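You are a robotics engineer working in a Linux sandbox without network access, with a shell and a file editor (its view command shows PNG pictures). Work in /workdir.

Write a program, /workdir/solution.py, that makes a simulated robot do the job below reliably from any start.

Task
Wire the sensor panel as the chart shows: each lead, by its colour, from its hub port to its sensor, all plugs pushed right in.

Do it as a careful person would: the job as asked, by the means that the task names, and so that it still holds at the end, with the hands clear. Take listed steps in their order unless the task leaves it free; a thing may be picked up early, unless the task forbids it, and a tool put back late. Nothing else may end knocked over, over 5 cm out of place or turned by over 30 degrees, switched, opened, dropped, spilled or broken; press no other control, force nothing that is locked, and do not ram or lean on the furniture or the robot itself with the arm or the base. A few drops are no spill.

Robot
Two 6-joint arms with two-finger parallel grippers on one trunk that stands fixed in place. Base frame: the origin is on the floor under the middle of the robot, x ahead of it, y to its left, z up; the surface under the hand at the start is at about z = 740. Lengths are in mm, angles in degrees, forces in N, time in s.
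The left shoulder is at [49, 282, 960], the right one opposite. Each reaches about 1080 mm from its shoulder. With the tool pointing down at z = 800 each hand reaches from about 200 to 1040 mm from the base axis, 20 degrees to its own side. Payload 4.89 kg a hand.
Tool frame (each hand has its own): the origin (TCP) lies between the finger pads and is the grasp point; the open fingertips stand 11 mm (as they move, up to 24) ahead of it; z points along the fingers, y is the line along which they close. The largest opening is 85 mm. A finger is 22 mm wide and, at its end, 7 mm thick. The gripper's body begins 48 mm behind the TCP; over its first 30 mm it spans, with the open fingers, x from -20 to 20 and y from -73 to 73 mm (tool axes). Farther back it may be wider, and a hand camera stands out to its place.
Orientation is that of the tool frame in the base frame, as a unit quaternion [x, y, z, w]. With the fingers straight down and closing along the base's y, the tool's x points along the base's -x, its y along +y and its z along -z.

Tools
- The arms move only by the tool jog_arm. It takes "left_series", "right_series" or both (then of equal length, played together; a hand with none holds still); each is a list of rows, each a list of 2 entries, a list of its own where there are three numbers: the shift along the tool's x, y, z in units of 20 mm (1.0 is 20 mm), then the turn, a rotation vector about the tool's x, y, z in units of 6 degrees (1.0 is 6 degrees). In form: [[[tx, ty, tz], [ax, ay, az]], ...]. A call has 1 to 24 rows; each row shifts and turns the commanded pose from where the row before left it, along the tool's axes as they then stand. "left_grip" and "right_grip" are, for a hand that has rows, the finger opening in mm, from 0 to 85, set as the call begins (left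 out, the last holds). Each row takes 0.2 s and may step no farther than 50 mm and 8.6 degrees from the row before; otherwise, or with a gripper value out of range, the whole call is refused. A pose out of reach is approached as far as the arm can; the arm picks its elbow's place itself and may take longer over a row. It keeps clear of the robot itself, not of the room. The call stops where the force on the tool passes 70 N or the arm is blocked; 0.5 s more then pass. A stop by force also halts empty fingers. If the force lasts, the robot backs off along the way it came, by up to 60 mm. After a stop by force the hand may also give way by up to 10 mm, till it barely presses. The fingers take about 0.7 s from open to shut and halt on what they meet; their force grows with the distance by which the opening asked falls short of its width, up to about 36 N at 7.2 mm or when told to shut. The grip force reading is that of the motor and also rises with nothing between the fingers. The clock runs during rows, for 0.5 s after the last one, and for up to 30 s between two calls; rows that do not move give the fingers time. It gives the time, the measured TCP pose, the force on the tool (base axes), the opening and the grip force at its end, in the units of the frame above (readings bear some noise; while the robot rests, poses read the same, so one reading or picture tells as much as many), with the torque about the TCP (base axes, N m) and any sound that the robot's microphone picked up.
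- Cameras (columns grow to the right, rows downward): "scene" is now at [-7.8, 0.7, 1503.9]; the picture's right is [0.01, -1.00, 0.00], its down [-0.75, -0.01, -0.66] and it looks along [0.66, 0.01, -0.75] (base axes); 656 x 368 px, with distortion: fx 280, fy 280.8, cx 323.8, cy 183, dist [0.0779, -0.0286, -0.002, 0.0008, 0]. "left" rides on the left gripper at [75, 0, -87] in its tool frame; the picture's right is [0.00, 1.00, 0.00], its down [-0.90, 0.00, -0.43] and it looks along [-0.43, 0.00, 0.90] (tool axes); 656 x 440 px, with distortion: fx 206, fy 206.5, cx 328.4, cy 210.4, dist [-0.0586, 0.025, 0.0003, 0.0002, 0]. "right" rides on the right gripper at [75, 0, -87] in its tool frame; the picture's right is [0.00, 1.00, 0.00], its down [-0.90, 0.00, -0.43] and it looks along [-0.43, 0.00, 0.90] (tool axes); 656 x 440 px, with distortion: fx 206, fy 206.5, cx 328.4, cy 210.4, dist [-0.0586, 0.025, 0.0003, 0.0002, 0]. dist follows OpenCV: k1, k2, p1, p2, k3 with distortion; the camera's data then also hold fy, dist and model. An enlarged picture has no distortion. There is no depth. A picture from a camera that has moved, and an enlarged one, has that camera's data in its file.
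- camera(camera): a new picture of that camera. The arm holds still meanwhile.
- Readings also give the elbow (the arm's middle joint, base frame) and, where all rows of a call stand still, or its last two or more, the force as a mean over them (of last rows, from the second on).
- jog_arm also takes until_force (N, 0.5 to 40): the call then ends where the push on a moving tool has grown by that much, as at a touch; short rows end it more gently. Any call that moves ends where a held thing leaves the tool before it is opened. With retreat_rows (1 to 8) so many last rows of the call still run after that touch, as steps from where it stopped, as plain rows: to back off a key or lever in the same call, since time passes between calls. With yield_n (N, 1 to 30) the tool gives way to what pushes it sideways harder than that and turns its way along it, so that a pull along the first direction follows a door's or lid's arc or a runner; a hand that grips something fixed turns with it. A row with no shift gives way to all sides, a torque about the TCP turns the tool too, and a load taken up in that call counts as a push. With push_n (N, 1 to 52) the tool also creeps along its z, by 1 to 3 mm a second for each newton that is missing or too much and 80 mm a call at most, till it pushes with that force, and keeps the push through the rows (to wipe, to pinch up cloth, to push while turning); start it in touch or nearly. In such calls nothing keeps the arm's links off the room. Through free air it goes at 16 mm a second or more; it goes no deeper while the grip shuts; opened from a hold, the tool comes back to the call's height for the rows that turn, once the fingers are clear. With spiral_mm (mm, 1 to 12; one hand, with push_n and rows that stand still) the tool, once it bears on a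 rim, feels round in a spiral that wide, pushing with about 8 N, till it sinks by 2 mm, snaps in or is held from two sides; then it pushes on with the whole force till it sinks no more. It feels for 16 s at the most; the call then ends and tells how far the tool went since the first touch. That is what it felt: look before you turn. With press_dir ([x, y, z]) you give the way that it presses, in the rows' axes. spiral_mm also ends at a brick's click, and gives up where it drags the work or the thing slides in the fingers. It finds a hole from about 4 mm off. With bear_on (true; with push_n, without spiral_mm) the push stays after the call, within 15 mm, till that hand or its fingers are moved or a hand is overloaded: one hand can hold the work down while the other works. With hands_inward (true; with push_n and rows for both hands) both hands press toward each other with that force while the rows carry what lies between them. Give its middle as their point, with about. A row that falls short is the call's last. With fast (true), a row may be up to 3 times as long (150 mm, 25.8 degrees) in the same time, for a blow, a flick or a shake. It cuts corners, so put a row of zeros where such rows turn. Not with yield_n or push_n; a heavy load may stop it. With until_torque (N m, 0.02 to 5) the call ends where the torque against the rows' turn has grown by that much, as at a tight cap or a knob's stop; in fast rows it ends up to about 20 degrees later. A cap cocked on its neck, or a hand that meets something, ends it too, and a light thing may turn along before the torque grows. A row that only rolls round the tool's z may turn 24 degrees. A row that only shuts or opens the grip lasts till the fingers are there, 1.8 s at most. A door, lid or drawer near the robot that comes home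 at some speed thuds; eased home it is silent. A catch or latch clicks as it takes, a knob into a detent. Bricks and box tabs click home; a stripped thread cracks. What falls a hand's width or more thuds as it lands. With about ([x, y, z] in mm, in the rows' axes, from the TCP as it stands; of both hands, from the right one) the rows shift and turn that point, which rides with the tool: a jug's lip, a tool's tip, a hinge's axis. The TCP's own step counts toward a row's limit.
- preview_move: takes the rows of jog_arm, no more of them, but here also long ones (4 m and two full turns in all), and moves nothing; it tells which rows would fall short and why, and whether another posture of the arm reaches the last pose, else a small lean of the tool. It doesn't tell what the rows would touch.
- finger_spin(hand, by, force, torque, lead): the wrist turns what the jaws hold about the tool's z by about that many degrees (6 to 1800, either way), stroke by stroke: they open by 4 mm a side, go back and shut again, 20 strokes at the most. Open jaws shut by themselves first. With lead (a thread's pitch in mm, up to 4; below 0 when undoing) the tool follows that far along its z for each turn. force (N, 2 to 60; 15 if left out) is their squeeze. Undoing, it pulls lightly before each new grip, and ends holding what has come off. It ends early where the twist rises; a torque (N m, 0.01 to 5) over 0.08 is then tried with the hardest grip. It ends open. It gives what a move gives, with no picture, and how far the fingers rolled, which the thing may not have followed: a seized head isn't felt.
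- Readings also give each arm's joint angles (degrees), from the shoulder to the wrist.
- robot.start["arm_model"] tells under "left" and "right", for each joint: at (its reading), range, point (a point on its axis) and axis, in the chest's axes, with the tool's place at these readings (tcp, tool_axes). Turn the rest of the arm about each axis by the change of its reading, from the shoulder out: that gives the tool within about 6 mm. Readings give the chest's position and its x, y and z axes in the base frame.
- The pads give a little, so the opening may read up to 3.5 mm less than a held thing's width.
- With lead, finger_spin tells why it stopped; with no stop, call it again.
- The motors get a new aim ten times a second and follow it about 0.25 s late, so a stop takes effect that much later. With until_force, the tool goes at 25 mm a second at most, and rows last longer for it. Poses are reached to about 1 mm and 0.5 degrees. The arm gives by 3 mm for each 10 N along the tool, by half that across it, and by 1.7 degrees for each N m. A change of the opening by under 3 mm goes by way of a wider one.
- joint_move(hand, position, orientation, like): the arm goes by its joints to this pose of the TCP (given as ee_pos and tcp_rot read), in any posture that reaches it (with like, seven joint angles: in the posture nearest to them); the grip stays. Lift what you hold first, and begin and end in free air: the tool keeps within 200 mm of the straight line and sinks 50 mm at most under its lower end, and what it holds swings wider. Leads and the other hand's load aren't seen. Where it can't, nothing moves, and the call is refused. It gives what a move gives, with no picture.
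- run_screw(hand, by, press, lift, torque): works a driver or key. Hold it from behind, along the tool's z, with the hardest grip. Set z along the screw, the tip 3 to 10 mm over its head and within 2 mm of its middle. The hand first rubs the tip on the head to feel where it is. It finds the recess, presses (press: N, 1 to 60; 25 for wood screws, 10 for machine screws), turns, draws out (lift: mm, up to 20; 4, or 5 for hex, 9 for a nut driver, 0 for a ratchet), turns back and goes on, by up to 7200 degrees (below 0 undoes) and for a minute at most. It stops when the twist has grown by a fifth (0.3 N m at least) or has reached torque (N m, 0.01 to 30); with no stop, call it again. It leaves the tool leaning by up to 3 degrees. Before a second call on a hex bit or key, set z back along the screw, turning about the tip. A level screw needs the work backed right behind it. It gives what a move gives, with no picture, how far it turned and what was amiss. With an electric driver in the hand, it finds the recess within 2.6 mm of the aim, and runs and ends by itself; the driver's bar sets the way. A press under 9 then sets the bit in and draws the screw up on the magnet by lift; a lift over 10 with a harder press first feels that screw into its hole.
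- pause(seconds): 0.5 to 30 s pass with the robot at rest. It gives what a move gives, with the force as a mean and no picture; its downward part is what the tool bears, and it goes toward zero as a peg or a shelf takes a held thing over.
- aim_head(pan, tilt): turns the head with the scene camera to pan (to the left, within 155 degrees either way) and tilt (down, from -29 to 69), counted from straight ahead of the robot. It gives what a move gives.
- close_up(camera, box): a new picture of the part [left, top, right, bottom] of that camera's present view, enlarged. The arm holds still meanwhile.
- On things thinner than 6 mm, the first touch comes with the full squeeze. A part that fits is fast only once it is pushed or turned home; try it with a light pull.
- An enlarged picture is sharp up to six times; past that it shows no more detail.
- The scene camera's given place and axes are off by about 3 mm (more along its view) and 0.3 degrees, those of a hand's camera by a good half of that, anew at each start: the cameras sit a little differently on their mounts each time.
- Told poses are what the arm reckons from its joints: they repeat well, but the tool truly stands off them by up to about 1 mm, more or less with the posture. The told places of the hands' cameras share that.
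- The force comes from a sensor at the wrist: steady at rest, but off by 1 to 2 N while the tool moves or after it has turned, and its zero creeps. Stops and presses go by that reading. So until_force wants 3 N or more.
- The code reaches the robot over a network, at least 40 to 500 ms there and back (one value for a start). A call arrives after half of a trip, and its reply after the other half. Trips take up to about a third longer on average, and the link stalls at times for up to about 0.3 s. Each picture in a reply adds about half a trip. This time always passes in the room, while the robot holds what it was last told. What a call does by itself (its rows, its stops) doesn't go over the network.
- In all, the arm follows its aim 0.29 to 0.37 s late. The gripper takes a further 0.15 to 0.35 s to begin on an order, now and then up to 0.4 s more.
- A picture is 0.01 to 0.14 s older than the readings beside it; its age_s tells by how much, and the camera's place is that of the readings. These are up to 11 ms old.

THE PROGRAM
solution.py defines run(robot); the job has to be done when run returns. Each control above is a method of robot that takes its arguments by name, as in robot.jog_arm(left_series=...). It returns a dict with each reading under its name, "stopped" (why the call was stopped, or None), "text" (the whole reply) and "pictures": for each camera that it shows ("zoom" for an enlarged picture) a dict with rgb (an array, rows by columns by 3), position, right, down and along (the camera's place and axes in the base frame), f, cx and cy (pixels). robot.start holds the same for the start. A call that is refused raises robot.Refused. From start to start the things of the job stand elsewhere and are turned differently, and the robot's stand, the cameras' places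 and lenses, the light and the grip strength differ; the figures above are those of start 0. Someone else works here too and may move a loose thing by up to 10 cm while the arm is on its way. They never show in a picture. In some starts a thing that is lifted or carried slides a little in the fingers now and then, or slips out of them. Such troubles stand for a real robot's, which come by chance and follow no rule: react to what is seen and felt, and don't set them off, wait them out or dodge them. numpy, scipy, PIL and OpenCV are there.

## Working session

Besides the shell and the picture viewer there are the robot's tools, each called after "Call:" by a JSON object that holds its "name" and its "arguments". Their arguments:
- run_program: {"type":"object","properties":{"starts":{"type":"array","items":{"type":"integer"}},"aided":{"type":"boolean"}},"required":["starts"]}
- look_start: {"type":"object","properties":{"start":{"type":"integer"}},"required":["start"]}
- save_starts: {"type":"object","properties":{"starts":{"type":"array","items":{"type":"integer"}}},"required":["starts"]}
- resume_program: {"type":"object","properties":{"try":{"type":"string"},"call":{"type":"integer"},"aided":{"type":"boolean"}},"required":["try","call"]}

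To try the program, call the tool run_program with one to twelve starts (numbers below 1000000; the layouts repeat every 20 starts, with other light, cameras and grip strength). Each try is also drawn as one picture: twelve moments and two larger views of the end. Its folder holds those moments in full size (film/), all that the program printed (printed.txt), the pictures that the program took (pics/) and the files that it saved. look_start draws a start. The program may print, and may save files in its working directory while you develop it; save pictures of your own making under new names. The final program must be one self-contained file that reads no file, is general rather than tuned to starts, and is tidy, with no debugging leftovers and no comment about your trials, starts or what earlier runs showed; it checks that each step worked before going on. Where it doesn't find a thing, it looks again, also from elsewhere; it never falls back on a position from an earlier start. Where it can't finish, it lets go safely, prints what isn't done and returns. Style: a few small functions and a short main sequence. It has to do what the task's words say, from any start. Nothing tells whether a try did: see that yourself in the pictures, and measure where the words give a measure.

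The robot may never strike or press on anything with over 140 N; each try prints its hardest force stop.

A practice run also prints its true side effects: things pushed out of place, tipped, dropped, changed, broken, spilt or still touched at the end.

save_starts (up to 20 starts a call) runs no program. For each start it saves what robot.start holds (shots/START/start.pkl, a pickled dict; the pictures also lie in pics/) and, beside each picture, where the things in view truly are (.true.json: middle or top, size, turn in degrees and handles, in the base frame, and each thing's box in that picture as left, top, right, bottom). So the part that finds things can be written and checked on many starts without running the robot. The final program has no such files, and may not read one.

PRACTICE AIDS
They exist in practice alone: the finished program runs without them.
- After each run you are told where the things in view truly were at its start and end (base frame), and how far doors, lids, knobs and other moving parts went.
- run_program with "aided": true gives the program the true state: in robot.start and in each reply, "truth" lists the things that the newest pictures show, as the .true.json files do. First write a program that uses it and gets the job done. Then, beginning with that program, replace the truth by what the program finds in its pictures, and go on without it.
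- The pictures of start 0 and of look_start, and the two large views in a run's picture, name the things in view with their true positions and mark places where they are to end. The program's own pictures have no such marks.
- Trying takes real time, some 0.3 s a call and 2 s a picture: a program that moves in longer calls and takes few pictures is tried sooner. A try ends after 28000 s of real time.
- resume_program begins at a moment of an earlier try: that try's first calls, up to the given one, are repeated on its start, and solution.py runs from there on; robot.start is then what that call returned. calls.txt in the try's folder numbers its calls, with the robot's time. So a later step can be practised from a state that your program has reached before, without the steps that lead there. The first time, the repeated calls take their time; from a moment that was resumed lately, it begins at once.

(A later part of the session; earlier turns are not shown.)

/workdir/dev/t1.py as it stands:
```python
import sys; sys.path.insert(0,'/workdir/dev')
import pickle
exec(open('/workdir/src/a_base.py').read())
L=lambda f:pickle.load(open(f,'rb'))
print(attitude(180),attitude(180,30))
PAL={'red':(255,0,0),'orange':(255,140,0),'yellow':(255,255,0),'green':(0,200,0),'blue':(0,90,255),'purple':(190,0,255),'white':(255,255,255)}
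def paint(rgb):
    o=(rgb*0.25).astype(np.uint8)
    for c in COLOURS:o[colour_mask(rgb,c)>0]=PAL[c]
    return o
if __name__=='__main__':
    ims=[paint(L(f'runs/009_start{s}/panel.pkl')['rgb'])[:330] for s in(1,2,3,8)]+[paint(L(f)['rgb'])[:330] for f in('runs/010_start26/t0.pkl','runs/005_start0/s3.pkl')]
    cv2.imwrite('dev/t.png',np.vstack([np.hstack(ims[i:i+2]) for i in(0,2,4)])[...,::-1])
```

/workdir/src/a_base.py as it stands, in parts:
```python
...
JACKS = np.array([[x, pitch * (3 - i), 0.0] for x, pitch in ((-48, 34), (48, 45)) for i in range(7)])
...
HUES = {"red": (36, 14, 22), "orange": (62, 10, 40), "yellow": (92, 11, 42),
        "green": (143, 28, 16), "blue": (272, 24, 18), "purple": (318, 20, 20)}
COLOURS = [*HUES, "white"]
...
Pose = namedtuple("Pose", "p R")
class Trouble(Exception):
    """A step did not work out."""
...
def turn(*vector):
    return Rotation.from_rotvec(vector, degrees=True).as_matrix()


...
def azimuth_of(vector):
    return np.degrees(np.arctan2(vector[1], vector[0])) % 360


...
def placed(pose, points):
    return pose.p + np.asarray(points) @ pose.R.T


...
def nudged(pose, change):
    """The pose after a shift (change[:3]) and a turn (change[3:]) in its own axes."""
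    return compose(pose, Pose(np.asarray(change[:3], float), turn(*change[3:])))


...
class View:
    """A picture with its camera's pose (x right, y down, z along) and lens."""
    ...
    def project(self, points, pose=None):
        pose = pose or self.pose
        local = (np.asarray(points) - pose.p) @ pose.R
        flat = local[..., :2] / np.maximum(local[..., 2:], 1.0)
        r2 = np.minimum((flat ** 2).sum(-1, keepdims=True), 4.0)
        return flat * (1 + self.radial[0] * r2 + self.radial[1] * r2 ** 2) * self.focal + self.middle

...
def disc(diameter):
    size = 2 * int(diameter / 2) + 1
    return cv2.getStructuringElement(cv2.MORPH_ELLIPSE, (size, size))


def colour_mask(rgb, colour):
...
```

View /workdir/dev/t.png

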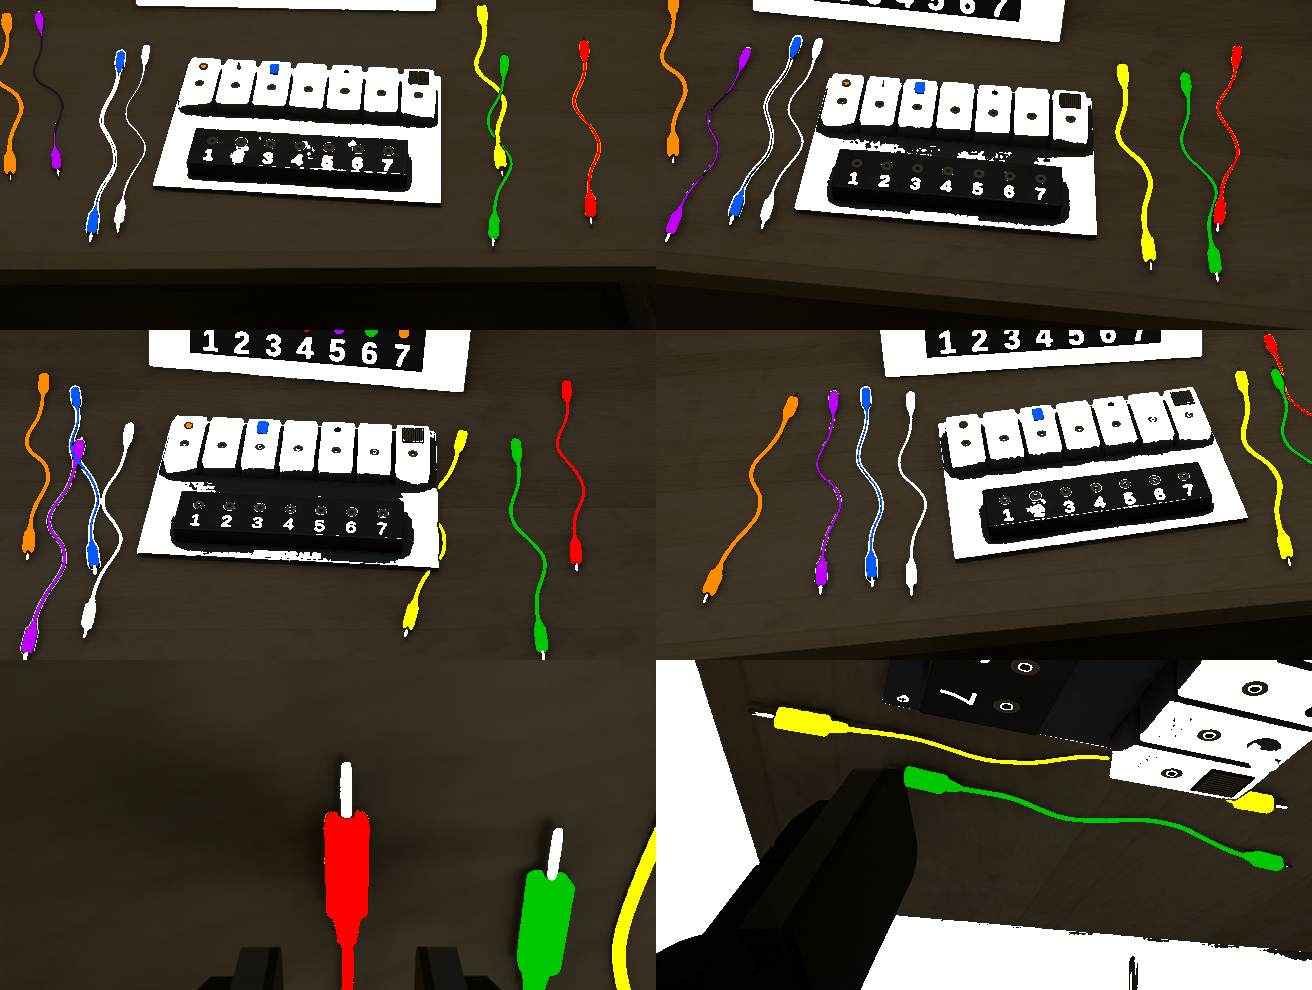

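```bash
cd /workdir; cat > src/c_panel.py <<'E'

# ---------------------------------------------------------------- the panel

def ring_edge(radius, scale, width):
    """A filter for a circular edge that is brighter outside than inside."""
    steps = np.arange(-round(8 * scale), round(8 * scale) + 1) / scale
    off = np.hypot(*np.meshgrid(steps, steps)) - radius
    kernel = off * np.exp(-0.5 * (off / width) ** 2)
    kernel /= np.where(kernel > 0, kernel[kernel > 0].sum(), -kernel[kernel < 0].sum())
    return kernel.astype(np.float32)


def jack_likeness(plan, scale, on_hub):
    """How much each spot looks like a gold ring round a hole, on black or on white."""
    width = max(0.35, 0.8 / scale)
    red, _, blue = cv2.split(np.log(plan.astype(np.float32) + 15))
    rim = ring_edge(6.0, scale, width)
    outer = cv2.filter2D(red, -1, -rim) if on_hub else cv2.filter2D(blue, -1, rim)
    inner = cv2.filter2D(red, -1, ring_edge(2.0, scale, width))
    return outer + inner


def search_panel(view, middle, half):
    """The panel's pose in a view, found by its pattern of jacks, and how well they match."""
    plan = view.plan(middle, half, 1)
    maps = [np.clip(jack_likeness(plan, 1, on_hub), -0.4, 0.4) for on_hub in (True, False)]
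    maps = [np.pad(cv2.dilate(m, disc(3)), 160) for m in maps]
    size, best = len(plan), (-np.inf, None)
    for yaw in np.arange(-40, 40.1, 1.0):
        corners = np.round(JACKS @ turn(0, 0, yaw).T).astype(int) + 160
        score = sum(maps[k // 7][i:i + size, j:j + size] for k, (i, j, _) in enumerate(corners)) / 14
        i, j = np.unravel_index(score.argmax(), score.shape)
        if score[i, j] > best[0]:
            best = score[i, j], Pose(middle + [i - half, j - half, 0], turn(0, 0, yaw))
    return best


def spot_jack(view, guess, on_hub, reach):
    """The middle of the jack within reach of a guess, and how clearly it shows."""
    scale = 8
    likeness = jack_likeness(view.plan(guess, reach + 8, scale), scale, on_hub)
    likeness = likeness[8 * scale:-8 * scale, 8 * scale:-8 * scale]
    i, j = np.unravel_index(likeness.argmax(), likeness.shape)
    return guess + [i / scale - reach, j / scale - reach, 0], likeness[i, j]


def fit_panel(views, panel):
    """The panel's pose and the error of the camera's mount, from several views of the jacks."""
    def residuals(x, sightings):
        jacks = placed(nudged(panel, [*x[6:9], 0, 0, x[9]]), JACKS)
        errors = [view.project(jacks[k], nudged(view.pose, x[:6])) - pixel for view, k, pixel in sightings]
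        return np.concatenate([*errors, x[:3] * 0.2, x[3:6] * 2])

    x = np.zeros(10)
    for reach in (8, 2):
        jacks, sightings = placed(nudged(panel, [*x[6:9], 0, 0, x[9]]), JACKS), []
        for view, k in itertools.product(views, range(14)):
            point, clarity = spot_jack(view, jacks[k], k < 7, reach + 2)
            if clarity > 0.8:
                sightings.append((view, k, view.project(point)))
        x = least_squares(residuals, x, args=(sightings,), loss="soft_l1", f_scale=0.5).x
    if (np.abs(residuals(x, sightings)[:-6]).reshape(-1, 2).max(1) < 1.5).sum() < 6 * len(views):
        raise Trouble("the jacks do not show clearly")
    return nudged(panel, [*x[6:9], 0, 0, x[9]]), x[:6]


# ---------------------------------------------------------------- the chart

# The chart's dots in its own plane: seven at the hub ports, then seven at the sensors.
CHART_DOTS = np.array([[pitch * (i - 3), y, 0.0] for y, pitch in ((0, 42.0), (-160, 54.0)) for i in range(7)])


def line_ends(view, colour, board):
    """The pixels of the lower and the upper dot of the chart's line of that colour."""
    mask = colour_mask(view.rgb, colour) & board
    depth = cv2.distanceTransform(mask, cv2.DIST_L2, 5)
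    count, _, stats, middles = cv2.connectedComponentsWithStats((depth > 0.75 * depth.max()).astype(np.uint8))
    if count < 3:
        raise Trouble(f"the chart shows no {colour} line")
    rows = middles[1:, 1]
    return middles[1 + rows.argmax()], middles[1 + rows.argmin()]


def decode_chart(view):
    """For each colour, the indices in JACKS of its hub port and of its sensor."""
    paper = colour_mask(view.rgb, "white")
    outlines = cv2.findContours(paper, cv2.RETR_EXTERNAL, cv2.CHAIN_APPROX_NONE)[0]
    board = cv2.drawContours(np.zeros_like(paper), [max(outlines, key=cv2.contourArea)], 0, 1, -1)
    ends = np.array([line_ends(view, colour, board) for colour in HUES])
    ranks = ends[..., 0].argsort(0).argsort(0)
    rays = (ends.reshape(-1, 2) - view.middle) / view.focal

    # The white line, which does not stand out, takes the pair of dots that the others leave.
    fits = []
    for white in itertools.product(range(7), repeat=2):
        dots = np.vstack([ranks + (ranks >= white), white]) + [0, 7]
        error = cv2.solvePnPGeneric(CHART_DOTS[dots[:-1].ravel()], rays, np.eye(3), None,
                                    flags=cv2.SOLVEPNP_IPPE)[3].min()
        fits.append((error / np.ptp(rays[:, 0]), dots.tolist()))
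    (error, dots), (runner_up, _) = sorted(fits)[:2]
    if error > 0.6 * runner_up:
        raise Trouble("the chart does not show clearly")
    return dict(zip(COLOURS, dots))

E
cat > dev/t2.py <<'E'
exec(open('/workdir/dev/t1.py').read().split("if __name__")[0].replace("print(att","(att"))
exec(open('/workdir/src/c_panel.py').read())
import time
np.set_printoptions(precision=2,suppress=True,linewidth=200)
for s in range(10):
    v=View(L(f'runs/009_start{s}/panel.pkl'));t=time.time()
    sc,P=search_panel(v,np.array([660,0,770.6]),330)
    print(s,round(sc,2),P.p,round(azimuth_of(P.R[:,0])),round(time.time()-t,2),end=' ')
    v=View(L(f'runs/009_start{s}/chart.pkl'))
    try: print(decode_chart(v))
    except Trouble as e: print(e)
    if s==0:P0=P
for h in('right','left'):
    t=time.time();print(fit_panel([View(L(f'runs/005_start0/{h}{i}.pkl')) for i in range(5)],P0),time.time()-t)
# chart geometry
sys.path.insert(0,'dev');import geo
ch=L('runs/003_start0/chart.pkl')
top=[(170,119),(226,117),(280,114),(335,112),(389,109),(443,106),(496,104)];bot=[(218,264),(258,262),(298,260),(337,258),(377,256),(416,253),(455,251)]
v=View(ch)
def res(x):
    D=np.array([[x[6+r]*(i-3),-x[8]*r,0] for r in(0,1) for i in range(7)])
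    R=turn(0,0,x[3])@turn(0,x[4],0)@np.array([[0,0,1],[-1,0,0],[0,-1,0]])
    corner=placed(Pose(x[:3],R),[[-x[9],x[5],0],[x[9],x[5],0]])
    return np.r_[(v.project(placed(Pose(x[:3],R),D))-np.array(bot+top)).ravel(),(v.project(corner)-[(145,333),(529,311)]).ravel(),corner[:,2]-741]
r=least_squares(res,[880,-90,820,5,15,80,42,54,160,210]);print(r.x,np.abs(r.fun).max())
E
python3 dev/t2.py
```

```text
0 0.4 [637.  -79.  770.6] 356 0.27 {'red': [3, 8], 'orange': [6, 12], 'yellow': [1, 7], 'green': [5, 10], 'blue': [0, 9], 'purple': [4, 13], 'white': [2, 11]}
1 0.4 [743.   31.  770.6] 354 0.21 {'red': [3, 8], 'orange': [6, 12], 'yellow': [1, 7], 'green': [5, 10], 'blue': [0, 9], 'purple': [4, 13], 'white': [2, 11]}
2 0.4 [686.   44.  770.6] 359 0.2 {'red': [3, 8], 'orange': [6, 12], 'yellow': [1, 7], 'green': [5, 10], 'blue': [0, 9], 'purple': [4, 13], 'white': [2, 11]}
3 0.4 [689.   41.  770.6] 356 0.19 {'red': [3, 8], 'orange': [6, 12], 'yellow': [1, 7], 'green': [5, 10], 'blue': [0, 9], 'purple': [4, 13], 'white': [2, 11]}
4 0.4 [642.   30.  770.6] 6 0.2 {'red': [3, 8], 'orange': [6, 12], 'yellow': [1, 7], 'green': [5, 10], 'blue': [0, 9], 'purple': [4, 13], 'white': [2, 11]}
5 0.4 [623.  -15.  770.6] 357 0.19 {'red': [3, 8], 'orange': [6, 12], 'yellow': [1, 7], 'green': [5, 10], 'blue': [0, 9], 'purple': [4, 13], 'white': [2, 11]}
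6 0.4 [654.   25.  770.6] 357 0.2 {'red': [3, 8], 'orange': [6, 12], 'yellow': [1, 7], 'green': [5, 10], 'blue': [0, 9], 'purple': [4, 13], 'white': [2, 11]}
7 0.4 [581.  -18.  770.6] 354 0.19 {'red': [3, 8], 'orange': [6, 12], 'yellow': [1, 7], 'green': [5, 10], 'blue': [0, 9], 'purple': [4, 13], 'white': [2, 11]}
8 0.4 [ 694.  -122.   770.6] 3 0.19 {'red': [3, 8], 'orange': [6, 12], 'yellow': [1, 7], 'green': [5, 10], 'blue': [0, 9], 'purple': [4, 13], 'white': [2, 11]}
9 0.4 [556.   26.  770.6] 356 0.19 {'red': [3, 8], 'orange': [6, 12], 'yellow': [1, 7], 'green': [5, 10], 'blue': [0, 9], 'purple': [4, 13], 'white': [2, 11]}
(Pose(p=array([644.37, -79.73, 770.83]), R=array([[ 1.  ,  0.06,  0.  ],
       [-0.06,  1.  ,  0.  ],
       [ 0.  ,  0.  ,  1.  ]])), array([ 0.76,  1.01, -0.71, -0.05, -0.04,  0.12])) 1.6578624248504639
(Pose(p=array([644.34, -78.75, 770.83]), R=array([[ 1.  ,  0.06,  0.  ],
       [-0.06,  1.  ,  0.  ],
       [ 0.  ,  0.  ,  1.  ]])), array([ 1.28,  1.21, -0.93,  0.07,  0.12, -0.01])) 1.7435674667358398
[896.17 -84.7  799.7    5.51  30.92  68.43  42.06  55.52 146.83 208.2 ] 0.5414237082671605
```

```bash
cd /workdir && ls -la . src dev && cat src/a_base.py && cat src/c_panel.py
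```

```text
.:
total 44
drwxr-xr-x  8 agent agent 4096 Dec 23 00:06 .
drwxr-xr-x 22 root  root  4096 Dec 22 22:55 ..
drwxr-xr-x  3 agent agent 4096 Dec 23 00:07 dev
drwxr-xr-x  2 agent agent 4096 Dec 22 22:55 pics
drwxr-xr-x 27 agent agent 4096 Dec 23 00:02 runs
drwxr-xr-x 22 agent agent 4096 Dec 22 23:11 shots
-rw-r--r--  1 agent agent 5486 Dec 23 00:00 solution.py
drwxr-xr-x  2 agent agent 4096 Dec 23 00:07 src
drwxr-xr-x  3 agent agent 4096 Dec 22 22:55 start0

dev:
total 5304
drwxr-xr-x 3 agent agent    4096 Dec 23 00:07 .
drwxr-xr-x 8 agent agent    4096 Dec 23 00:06 ..
-rw-r--r-- 1 agent agent    2514 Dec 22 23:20 cal.py
-rw-r--r-- 1 agent agent    1256 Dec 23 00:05 col.py
-rw-r--r-- 1 agent agent    1276 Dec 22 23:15 geo.py
-rw-r--r-- 1 agent agent    1703 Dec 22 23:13 lib0.py
-rw-r--r-- 1 agent agent    3940 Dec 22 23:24 lib1.py
-rw-r--r-- 1 agent agent 1999066 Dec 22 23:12 m0.png
-rw-r--r-- 1 agent agent 2407068 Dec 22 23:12 m1.png
-rw-r--r-- 1 agent agent    1159 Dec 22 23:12 mont.py
-rw-r--r-- 1 agent agent    1232 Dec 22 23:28 panel.py
-rw-r--r-- 1 agent agent  965667 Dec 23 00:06 t.png
-rw-r--r-- 1 agent agent     722 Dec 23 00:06 t1.py
-rw-r--r-- 1 agent agent    1408 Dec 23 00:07 t2.py
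-rw-r--r-- 1 agent agent     711 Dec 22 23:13 tile.py
drwxr-xr-x 2 agent agent    4096 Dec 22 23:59 tmp

src:
total 24
drwxr-xr-x 2 agent agent 4096 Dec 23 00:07 .
drwxr-xr-x 8 agent agent 4096 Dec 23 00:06 ..
-rw-r--r-- 1 agent agent 4804 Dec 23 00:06 a_base.py
-rw-r--r-- 1 agent agent 5160 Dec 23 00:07 c_panel.py
"""Wire the sensor panel as its chart shows.

A lead is picked off the table by one plug. Each hand in turn then takes the plug that
hangs from the other hand, pin down, and the two plugs go into their sensor and hub port.
Lengths are in mm, angles in degrees, forces in N.
"""
import itertools
from collections import namedtuple

import cv2
import numpy as np
from scipy.optimize import least_squares
from scipy.spatial.transform import Rotation

UP = np.array([0.0, 0.0, 1.0])
SIDE = {"left": 1, "right": -1}
OTHER = {"left": "right", "right": "left"}

# The panel in its own frame (x away from the robot): seven hub ports, then seven sensors.
JACKS = np.array([[x, pitch * (3 - i), 0.0] for x, pitch in ((-48, 34), (48, 45)) for i in range(7)])
JACK_HEIGHT = 30.6
NOMINAL_TABLE = 740.0

# Lead colours as hue, hue tolerance and least chroma in CIE Lab. White has no hue.
HUES = {"red": (36, 14, 22), "orange": (62, 10, 40), "yellow": (92, 11, 42),
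        "green": (143, 28, 16), "blue": (272, 24, 18), "purple": (318, 20, 20)}
COLOURS = [*HUES, "white"]

# A plug in its own frame: the origin is the middle of its square body, z runs along the pin.
PLUG_WIDTH = 11.0
PIN_TIP = np.array([0.0, 0.0, 27.0])
FINGERTIP = 24.0          # ahead of the TCP, with the fingers nearly shut

Pose = namedtuple("Pose", "p R")


class Trouble(Exception):
    """A step did not work out."""


# ---------------------------------------------------------------- geometry

def turn(*vector):
    return Rotation.from_rotvec(vector, degrees=True).as_matrix()


def heading(azimuth):
    return turn(0, 0, azimuth)[:, 0]


def azimuth_of(vector):
    return np.degrees(np.arctan2(vector[1], vector[0])) % 360


def attitude(azimuth, lean=0.0):
    """Fingers down, the camera on the side given by azimuth, the hand leaning to that side."""
    return turn(0, 0, azimuth) @ turn(180, 0, 0) @ turn(0, -lean, 0)


def placed(pose, points):
    return pose.p + np.asarray(points) @ pose.R.T


def compose(a, b):
    return Pose(placed(a, b.p), a.R @ b.R)


def inverse(a):
    return Pose(-a.R.T @ a.p, a.R.T)


def nudged(pose, change):
    """The pose after a shift (change[:3]) and a turn (change[3:]) in its own axes."""
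    return compose(pose, Pose(np.asarray(change[:3], float), turn(*change[3:])))


def block(middle, half):
    return middle + np.array(list(itertools.product((-1, 1), repeat=3))) * half


# ---------------------------------------------------------------- pictures

class View:
    """A picture with its camera's pose (x right, y down, z along) and lens."""

    def __init__(self, picture):
        self.rgb = picture["rgb"]
        axes = np.stack([picture[name] for name in ("right", "down", "along")], axis=1)
        self.pose = Pose(np.array(picture["position"], float), axes)
        self.focal = np.array([picture["f"], picture.get("fy", picture["f"])])
        self.middle = np.array([picture["cx"], picture["cy"]])
        self.radial = picture.get("dist", (0, 0))[:2]

    def project(self, points, pose=None):
        pose = pose or self.pose
        local = (np.asarray(points) - pose.p) @ pose.R
        flat = local[..., :2] / np.maximum(local[..., 2:], 1.0)
        r2 = np.minimum((flat ** 2).sum(-1, keepdims=True), 4.0)
        return flat * (1 + self.radial[0] * r2 + self.radial[1] * r2 ** 2) * self.focal + self.middle

    def ray(self, pixel):
        """The direction through a pixel of an enlarged (so undistorted) picture."""
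        way = self.pose.R @ np.append((pixel - self.middle) / self.focal, 1.0)
        return way / np.linalg.norm(way)

    def scale(self, point):
        """Pixels to the millimetre at that point."""
        return self.focal[0] / ((point - self.pose.p) @ self.pose.R[:, 2])

    def plan(self, middle, half, scale):
        """The level square round middle, seen from above: rows run along x, columns along y."""
        steps = np.arange(-round(half * scale), round(half * scale) + 1) / scale
        x, y = np.meshgrid(steps, steps, indexing="ij")
        pixels = self.project(middle + np.stack([x, y, 0 * x], -1)).astype(np.float32)
        return cv2.remap(self.rgb, pixels, None, cv2.INTER_LINEAR)


def disc(diameter):
    size = 2 * int(diameter / 2) + 1
    return cv2.getStructuringElement(cv2.MORPH_ELLIPSE, (size, size))


def colour_mask(rgb, colour):
    lab = cv2.cvtColor(cv2.GaussianBlur(rgb.astype(np.float32) / 255, (0, 0), 0.7), cv2.COLOR_RGB2Lab)
    light, chroma = lab[..., 0], np.hypot(lab[..., 1], lab[..., 2])
    if colour == "white":
        return ((chroma < 10 + 0.1 * light) & (light > 42)).astype(np.uint8)
    hue, tolerance, least = HUES[colour]
    off = (np.degrees(np.arctan2(lab[..., 2], lab[..., 1])) - hue + 180) % 360 - 180
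    return ((np.abs(off) < tolerance) & (chroma > least)).astype(np.uint8)


# ---------------------------------------------------------------- the panel

def ring_edge(radius, scale, width):
    """A filter for a circular edge that is brighter outside than inside."""
    steps = np.arange(-round(8 * scale), round(8 * scale) + 1) / scale
    off = np.hypot(*np.meshgrid(steps, steps)) - radius
    kernel = off * np.exp(-0.5 * (off / width) ** 2)
    kernel /= np.where(kernel > 0, kernel[kernel > 0].sum(), -kernel[kernel < 0].sum())
    return kernel.astype(np.float32)


def jack_likeness(plan, scale, on_hub):
    """How much each spot looks like a gold ring round a hole, on black or on white."""
    width = max(0.35, 0.8 / scale)
    red, _, blue = cv2.split(np.log(plan.astype(np.float32) + 15))
    rim = ring_edge(6.0, scale, width)
    outer = cv2.filter2D(red, -1, -rim) if on_hub else cv2.filter2D(blue, -1, rim)
    inner = cv2.filter2D(red, -1, ring_edge(2.0, scale, width))
    return outer + inner


def search_panel(view, middle, half):
    """The panel's pose in a view, found by its pattern of jacks, and how well they match."""
    plan = view.plan(middle, half, 1)
    maps = [np.clip(jack_likeness(plan, 1, on_hub), -0.4, 0.4) for on_hub in (True, False)]
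    maps = [np.pad(cv2.dilate(m, disc(3)), 160) for m in maps]
    size, best = len(plan), (-np.inf, None)
    for yaw in np.arange(-40, 40.1, 1.0):
        corners = np.round(JACKS @ turn(0, 0, yaw).T).astype(int) + 160
        score = sum(maps[k // 7][i:i + size, j:j + size] for k, (i, j, _) in enumerate(corners)) / 14
        i, j = np.unravel_index(score.argmax(), score.shape)
        if score[i, j] > best[0]:
            best = score[i, j], Pose(middle + [i - half, j - half, 0], turn(0, 0, yaw))
    return best


def spot_jack(view, guess, on_hub, reach):
    """The middle of the jack within reach of a guess, and how clearly it shows."""
    scale = 8
    likeness = jack_likeness(view.plan(guess, reach + 8, scale), scale, on_hub)
    likeness = likeness[8 * scale:-8 * scale, 8 * scale:-8 * scale]
    i, j = np.unravel_index(likeness.argmax(), likeness.shape)
    return guess + [i / scale - reach, j / scale - reach, 0], likeness[i, j]


def fit_panel(views, panel):
    """The panel's pose and the error of the camera's mount, from several views of the jacks."""
    def residuals(x, sightings):
        jacks = placed(nudged(panel, [*x[6:9], 0, 0, x[9]]), JACKS)
        errors = [view.project(jacks[k], nudged(view.pose, x[:6])) - pixel for view, k, pixel in sightings]
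        return np.concatenate([*errors, x[:3] * 0.2, x[3:6] * 2])

    x = np.zeros(10)
    for reach in (8, 2):
        jacks, sightings = placed(nudged(panel, [*x[6:9], 0, 0, x[9]]), JACKS), []
        for view, k in itertools.product(views, range(14)):
            point, clarity = spot_jack(view, jacks[k], k < 7, reach + 2)
            if clarity > 0.8:
                sightings.append((view, k, view.project(point)))
        x = least_squares(residuals, x, args=(sightings,), loss="soft_l1", f_scale=0.5).x
    if (np.abs(residuals(x, sightings)[:-6]).reshape(-1, 2).max(1) < 1.5).sum() < 6 * len(views):
        raise Trouble("the jacks do not show clearly")
    return nudged(panel, [*x[6:9], 0, 0, x[9]]), x[:6]


# ---------------------------------------------------------------- the chart

# The chart's dots in its own plane: seven at the hub ports, then seven at the sensors.
CHART_DOTS = np.array([[pitch * (i - 3), y, 0.0] for y, pitch in ((0, 42.0), (-160, 54.0)) for i in range(7)])


def line_ends(view, colour, board):
    """The pixels of the lower and the upper dot of the chart's line of that colour."""
    mask = colour_mask(view.rgb, colour) & board
    depth = cv2.distanceTransform(mask, cv2.DIST_L2, 5)
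    count, _, stats, middles = cv2.connectedComponentsWithStats((depth > 0.75 * depth.max()).astype(np.uint8))
    if count < 3:
        raise Trouble(f"the chart shows no {colour} line")
    rows = middles[1:, 1]
    return middles[1 + rows.argmax()], middles[1 + rows.argmin()]


def decode_chart(view):
    """For each colour, the indices in JACKS of its hub port and of its sensor."""
    paper = colour_mask(view.rgb, "white")
    outlines = cv2.findContours(paper, cv2.RETR_EXTERNAL, cv2.CHAIN_APPROX_NONE)[0]
    board = cv2.drawContours(np.zeros_like(paper), [max(outlines, key=cv2.contourArea)], 0, 1, -1)
    ends = np.array([line_ends(view, colour, board) for colour in HUES])
    ranks = ends[..., 0].argsort(0).argsort(0)
    rays = (ends.reshape(-1, 2) - view.middle) / view.focal

    # The white line, which does not stand out, takes the pair of dots that the others leave.
    fits = []
    for white in itertools.product(range(7), repeat=2):
        dots = np.vstack([ranks + (ranks >= white), white]) + [0, 7]
        error = cv2.solvePnPGeneric(CHART_DOTS[dots[:-1].ravel()], rays, np.eye(3), None,
                                    flags=cv2.SOLVEPNP_IPPE)[3].min()
        fits.append((error / np.ptp(rays[:, 0]), dots.tolist()))
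    (error, dots), (runner_up, _) = sorted(fits)[:2]
    if error > 0.6 * runner_up:
        raise Trouble("the chart does not show clearly")
    return dict(zip(COLOURS, dots))
```

```bash
cd /workdir && cat dev/lib1.py && cat dev/geo.py && cat dev/tile.py && cat dev/t2.py && ls runs && tail -n 80 solution.py
```

```text
import numpy as np, cv2, pickle
from scipy.spatial.transform import Rotation as Rot
np.set_printoptions(precision=2,suppress=True,linewidth=200)
DOWN = Rot.from_quat([0,1,0,0]).as_matrix()
def rz(a): return Rot.from_euler('z',a,degrees=True).as_matrix()
def ry(a): return Rot.from_euler('y',a,degrees=True).as_matrix()
def rx(a): return Rot.from_euler('x',a,degrees=True).as_matrix()
def att(az,lean):
    """camera side points to azimuth az; tool body leans toward the camera side by lean"""
    return rz(az-180)@DOWN@ry(-lean)
def V(*a): return np.array(a,float)
class Rig:
    def __init__(s,robot):
        s.r=robot; s.last=robot.start; s.n=0
        s.cmd={h:s.pose(h) for h in('left','right')}
    def pose(s,h):
        return np.array(s.last[h+'_ee_pos'],float), Rot.from_quat(s.last[h+'_tcp_rot']).as_matrix()
    def rows(s,p0,R0,p1,R1,step=45,turn=8):
        rv=Rot.from_matrix(R0.T@R1).as_rotvec(degrees=True)
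        n=int(max(1,np.ceil(np.linalg.norm(p1-p0)/step),np.ceil(np.linalg.norm(rv)/turn)))
        out=[];R=R0
        for i in range(n):
            out.append([(R.T@(p1-p0)/n/20).tolist(),(rv/n/6).tolist()])
            R=R@Rot.from_rotvec(rv/n,degrees=True).as_matrix()
        return out
    def show(s,h,tag=''):
        p,R=s.cmd[h];p1,R1=s.pose(h)
        print(h,tag,np.round(p,1),'err',np.round(p1-p,1),np.round(Rot.from_matrix(R1@R.T).as_rotvec(degrees=True),2),'F',s.last[h+'_contact_force'],'w',s.last[h+'_gripper_width'],'j',np.round(s.last[h+'_joint angles']).astype(int),s.last['stopped'],'t',s.last['clock'])
        extra=[l for l in s.last['text'].split('\n') if not l.startswith(('left_','right_','clock','chest','head','left joints','right joints'))]
        if extra: print('   ',extra)
    def go(s,h,p=None,R=None,grip=None,step=45,still=0,**kw):
        p0,R0=s.cmd[h]
        if R is None: R=R0
        if p is None: p=p0
        p=np.array(p,float)
        rows=s.rows(p0,R0,p,R,step)+[[[0,0,0],[0,0,0]]]*still
        for i in range(0,len(rows),24):
            a={h+'_series':rows[i:i+24]}
            if grip is not None: a[h+'_grip']=grip
            s.last=s.r.jog_arm(**a,**kw)
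        s.cmd[h]=(p,R)
        s.show(h,'go')
        return s.last
    def sync(s,h): s.cmd[h]=s.pose(h)
    def pause(s,t,h):
        s.last=s.r.pause(seconds=t); s.show(h,'pause')
    def save(s,name,pic):
        pickle.dump(pic,open(name+'.pkl','wb'))
        cv2.imwrite(name+'.png',pic['rgb'][...,::-1])
        return pic
    def cam(s,c,name):
        return s.save(name,s.r.camera(camera=c)['pictures'][c])
    def zoom(s,c,box,name):
        return s.save(name,s.r.close_up(camera=c,box=[int(b) for b in box])['pictures']['zoom'])
def proj(p,P):
    d=np.asarray(P,float)-p['position']
    x=d@p['right'];y=d@p['down'];z=d@p['along']
    x=x/z;y=y/z
    k1,k2,p1,p2,k3=p.get('dist',np.zeros(5))
    r=x*x+y*y
    s=1+k1*r+k2*r*r+k3*r**3
    xd=x*s+2*p1*x*y+p2*(r+2*x*x); yd=y*s+p1*(r+2*y*y)+2*p2*x*y
    return np.stack([p['f']*xd+p['cx'],p.get('fy',p['f'])*yd+p['cy']],-1)
def view(g,c):
    if not hasattr(g,'v0'): g.v0={}
    if c not in g.v0:
        g.v0[c]=(g.r.start['pictures'][c],g.r.start) if c in g.r.start['pictures'] else (g.r.camera(camera=c)['pictures'][c],g.last)
    p0,st=g.v0[c]
    if c=='scene': return p0
    t0=np.array(st[c+'_ee_pos']);R0=Rot.from_quat(st[c+'_tcp_rot']).as_matrix()
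    t,R=g.pose(c);M=R@R0.T
    p=dict(p0);p['position']=t+M@(p0['position']-t0)
    for k in('right','down','along'): p[k]=M@p0[k]
    return p
def zoomat(g,c,pts,name,pad=5):
    v=view(g,c);uv=proj(v,np.array(pts,float));H,W=v['rgb'].shape[:2]
    lo=np.maximum(uv.min(0)-pad,0);hi=np.minimum(uv.max(0)+pad,[W,H])
    pic=g.r.close_up(camera=c,box=[int(lo[0]),int(lo[1]),int(hi[0]),int(hi[1])])['pictures']['zoom']
    if c!='scene': pic['tool']=g.pose(c)
    return g.save(name,pic)
def cube(c,r): return [np.array(c)+r*np.array([i,j,k]) for i in(-1,1) for j in(-1,1) for k in(-1,1)]
import numpy as np,cv2,pickle
def proj(p,P):
    d=np.asarray(P,float)-p['position']
    x=d@p['right'];y=d@p['down'];z=d@p['along']
    x=x/z;y=y/z
    k1,k2,p1,p2,k3=p.get('dist',np.zeros(5))
    r=x*x+y*y
    s=1+k1*r+k2*r*r+k3*r**3
    xd=x*s+2*p1*x*y+p2*(r+2*x*x); yd=y*s+p1*(r+2*y*y)+2*p2*x*y
    return np.stack([p['f']*xd+p['cx'],p.get('fy',p['f'])*yd+p['cy']],-1)
def ray(p,uv):
    K=np.array([[p['f'],0,p['cx']],[0,p.get('fy',p['f']),p['cy']],[0,0,1]])
    n=cv2.undistortPoints(np.array(uv,float).reshape(-1,1,2),K,np.array(p.get('dist',np.zeros(5)),float)).reshape(-1,2)
    d=n[:,:1]*p['right']+n[:,1:]*p['down']+p['along']
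    return d/np.linalg.norm(d,axis=1,keepdims=True)
def onz(p,uv,z):
    d=ray(p,uv); return p['position']+d*((z-p['position'][2])/d[:,2:])
def tri(obs):
    A=0;b=0
    for p,uv in obs:
        d=ray(p,uv)[0]; M=np.eye(3)-np.outer(d,d); A=A+M; b=b+M@p['position']
    X=np.linalg.solve(A,b)
    return X,[np.round(proj(p,X)-uv,1) for p,uv in obs]
def L(f): return pickle.load(open(f,'rb'))
def ortho(p,x0,x1,y0,y1,z,s):
    X,Y=np.meshgrid(np.arange(x1,x0,-1/s),np.arange(y1,y0,-1/s),indexing='ij')
    uv=proj(p,np.stack([X,Y,np.full_like(X,z)],-1)).astype(np.float32)
    return cv2.remap(p['rgb'],uv[...,0],uv[...,1],cv2.INTER_CUBIC)
import sys,cv2,numpy as np
# usage: tile.py out cols width files...
out=sys.argv[1];cols=int(sys.argv[2]);w=int(sys.argv[3]);fs=sys.argv[4:]
ims=[]
for f in fs:
    im=cv2.imread(f); h=int(im.shape[0]*w/im.shape[1]); im=cv2.resize(im,(w,h),interpolation=cv2.INTER_AREA if w<im.shape[1] else cv2.INTER_CUBIC)
    cv2.putText(im,f.split('/')[-1][:-4],(3,14),0,0.5,(0,0,0),3);cv2.putText(im,f.split('/')[-1][:-4],(3,14),0,0.5,(0,255,255),1); ims.append(im)
rows=[]
for i in range(0,len(ims),cols):
    r=ims[i:i+cols]; H=max(x.shape[0] for x in r)
    r=[np.pad(x,((0,H-x.shape[0]),(0,0),(0,0))) for x in r]+[np.zeros((H,w,3),np.uint8)]*(cols-len(r))
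    rows.append(np.hstack(r))
cv2.imwrite(out,np.vstack(rows))
exec(open('/workdir/dev/t1.py').read().split("if __name__")[0].replace("print(att","(att"))
exec(open('/workdir/src/c_panel.py').read())
import time
np.set_printoptions(precision=2,suppress=True,linewidth=200)
for s in range(10):
    v=View(L(f'runs/009_start{s}/panel.pkl'));t=time.time()
    sc,P=search_panel(v,np.array([660,0,770.6]),330)
    print(s,round(sc,2),P.p,round(azimuth_of(P.R[:,0])),round(time.time()-t,2),end=' ')
    v=View(L(f'runs/009_start{s}/chart.pkl'))
    try: print(decode_chart(v))
    except Trouble as e: print(e)
    if s==0:P0=P
for h in('right','left'):
    t=time.time();print(fit_panel([View(L(f'runs/005_start0/{h}{i}.pkl')) for i in range(5)],P0),time.time()-t)
# chart geometry
sys.path.insert(0,'dev');import geo
ch=L('runs/003_start0/chart.pkl')
top=[(170,119),(226,117),(280,114),(335,112),(389,109),(443,106),(496,104)];bot=[(218,264),(258,262),(298,260),(337,258),(377,256),(416,253),(455,251)]
v=View(ch)
def res(x):
    D=np.array([[x[6+r]*(i-3),-x[8]*r,0] for r in(0,1) for i in range(7)])
    R=turn(0,0,x[3])@turn(0,x[4],0)@np.array([[0,0,1],[-1,0,0],[0,-1,0]])
    corner=placed(Pose(x[:3],R),[[-x[9],x[5],0],[x[9],x[5],0]])
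    return np.r_[(v.project(placed(Pose(x[:3],R),D))-np.array(bot+top)).ravel(),(v.project(corner)-[(145,333),(529,311)]).ravel(),corner[:,2]-741]
r=least_squares(res,[880,-90,820,5,15,80,42,54,160,210]);print(r.x,np.abs(r.fun).max())
002_start1
003_start0
004_start0
005_start0
006_start0
007_start0
008_start0
009_start0
009_start1
009_start2
009_start3
009_start4
009_start5
009_start6
009_start7
009_start8
009_start9
010_start20
010_start21
010_start22
010_start23
010_start24
010_start25
010_start26
010_start27
        extra=[l for l in s.last['text'].split('\n') if not l.startswith(('left_','right_','clock','chest','head','left joints','right joints'))]
        if extra: print('   ',extra)
    def go(s,h,p=None,R=None,grip=None,step=45,still=0,**kw):
        p0,R0=s.cmd[h]
        if R is None: R=R0
        if p is None: p=p0
        p=np.array(p,float)
        rows=s.rows(p0,R0,p,R,step)+[[[0,0,0],[0,0,0]]]*still
        for i in range(0,len(rows),24):
            a={h+'_series':rows[i:i+24]}
            if grip is not None: a[h+'_grip']=grip
            s.last=s.r.jog_arm(**a,**kw)
        s.cmd[h]=(p,R)
        s.show(h,'go')
        return s.last
    def sync(s,h): s.cmd[h]=s.pose(h)
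    def pause(s,t,h):
        s.last=s.r.pause(seconds=t); s.show(h,'pause')
    def save(s,name,pic):
        pickle.dump(pic,open(name+'.pkl','wb'))
        cv2.imwrite(name+'.png',pic['rgb'][...,::-1])
        return pic
    def cam(s,c,name):
        return s.save(name,s.r.camera(camera=c)['pictures'][c])
    def zoom(s,c,box,name):
        return s.save(name,s.r.close_up(camera=c,box=[int(b) for b in box])['pictures']['zoom'])
def proj(p,P):
    d=np.asarray(P,float)-p['position']
    x=d@p['right'];y=d@p['down'];z=d@p['along']
    x=x/z;y=y/z
    k1,k2,p1,p2,k3=p.get('dist',np.zeros(5))
    r=x*x+y*y
    s=1+k1*r+k2*r*r+k3*r**3
    xd=x*s+2*p1*x*y+p2*(r+2*x*x); yd=y*s+p1*(r+2*y*y)+2*p2*x*y
    return np.stack([p['f']*xd+p['cx'],p.get('fy',p['f'])*yd+p['cy']],-1)
def view(g,c):
    if not hasattr(g,'v0'): g.v0={}
    if c not in g.v0:
        g.v0[c]=(g.r.start['pictures'][c],g.r.start) if c in g.r.start['pictures'] else (g.r.camera(camera=c)['pictures'][c],g.last)
    p0,st=g.v0[c]
    if c=='scene': return p0
    t0=np.array(st[c+'_ee_pos']);R0=Rot.from_quat(st[c+'_tcp_rot']).as_matrix()
    t,R=g.pose(c);M=R@R0.T
    p=dict(p0);p['position']=t+M@(p0['position']-t0)
    for k in('right','down','along'): p[k]=M@p0[k]
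    return p
def zoomat(g,c,pts,name,pad=5):
    v=view(g,c);uv=proj(v,np.array(pts,float));H,W=v['rgb'].shape[:2]
    lo=np.maximum(uv.min(0)-pad,0);hi=np.minimum(uv.max(0)+pad,[W,H])
    pic=g.r.close_up(camera=c,box=[int(lo[0]),int(lo[1]),int(hi[0]),int(hi[1])])['pictures']['zoom']
    if c!='scene': pic['tool']=g.pose(c)
    return g.save(name,pic)
def cube(c,r): return [np.array(c)+r*np.array([i,j,k]) for i in(-1,1) for j in(-1,1) for k in(-1,1)]
def run(robot):
    g=Rig(robot); g.show=lambda *a:None
    g.go('left',[520,420,1080],DOWN);g.go('right',[520,-420,1080],DOWN)
    r=robot.camera(camera='right')
    T=r['truth']; T=T['things'] if isinstance(T,dict) else T
    pl=sorted([t for t in T if t['name']=='red sensor plug'],key=lambda t:t['centre'][0])
    c=V(*pl[0]['centre']);az=pl[0]['yaw']+90
    h='right';u=V(np.cos(np.radians(az)),np.sin(np.radians(az)),0)
    R=att(az,0);c=c-u*2.5
    g.go(h,c+V(0,0,80),R,grip=24)
    zoomat(g,h,cube(c,35),'t0')
    g.go(h,c+V(0,0,20.5),R,step=20)
    g.go(h,grip=0,still=3)
    out=[];prev=None
    for i,p in enumerate([c+V(0,0,20.5),c+V(40,0,100),V(650,-380,1080)]+[V(600,-330,1100),V(700,-400,1080)]*5):
        r0=g.go(h,p,R,step=25)
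        t,Rm=g.pose(h)
        v=view(g,h);uv=proj(v,np.array(cube(t+Rm@V(0,0,20),28)));lo=uv.min(0);hi=uv.max(0)
        r=robot.close_up(camera=h,box=[int(lo[0]),int(lo[1]),int(hi[0]),int(hi[1])])
        g.save(f'a{i:02d}',r['pictures']['zoom'])
        T=r['truth']; T=T['things'] if isinstance(T,dict) else T
        q=[(np.linalg.norm(V(*x['centre'])-t),Rm.T@(V(*x['centre'])-t),x.get('tilt')) for x in T if x['name']=='red sensor plug']
        q=min(q,key=lambda a:a[0]) if q else None
        s=(f"{q[1][0]:.0f},{q[1][2]:.0f},{q[2]}" if q else '-')+f",w{r0[h+'_gripper_width']:.1f}"+(' '+r0['stopped'] if r0['stopped'] else '')+''.join(l for l in r0['text'].split('\n') if 'heard' in l)
        out.append(s)
        if r0['stopped']: g.sync(h)
    print(r0[h+'_grip_force'],' | '.join(out))
```

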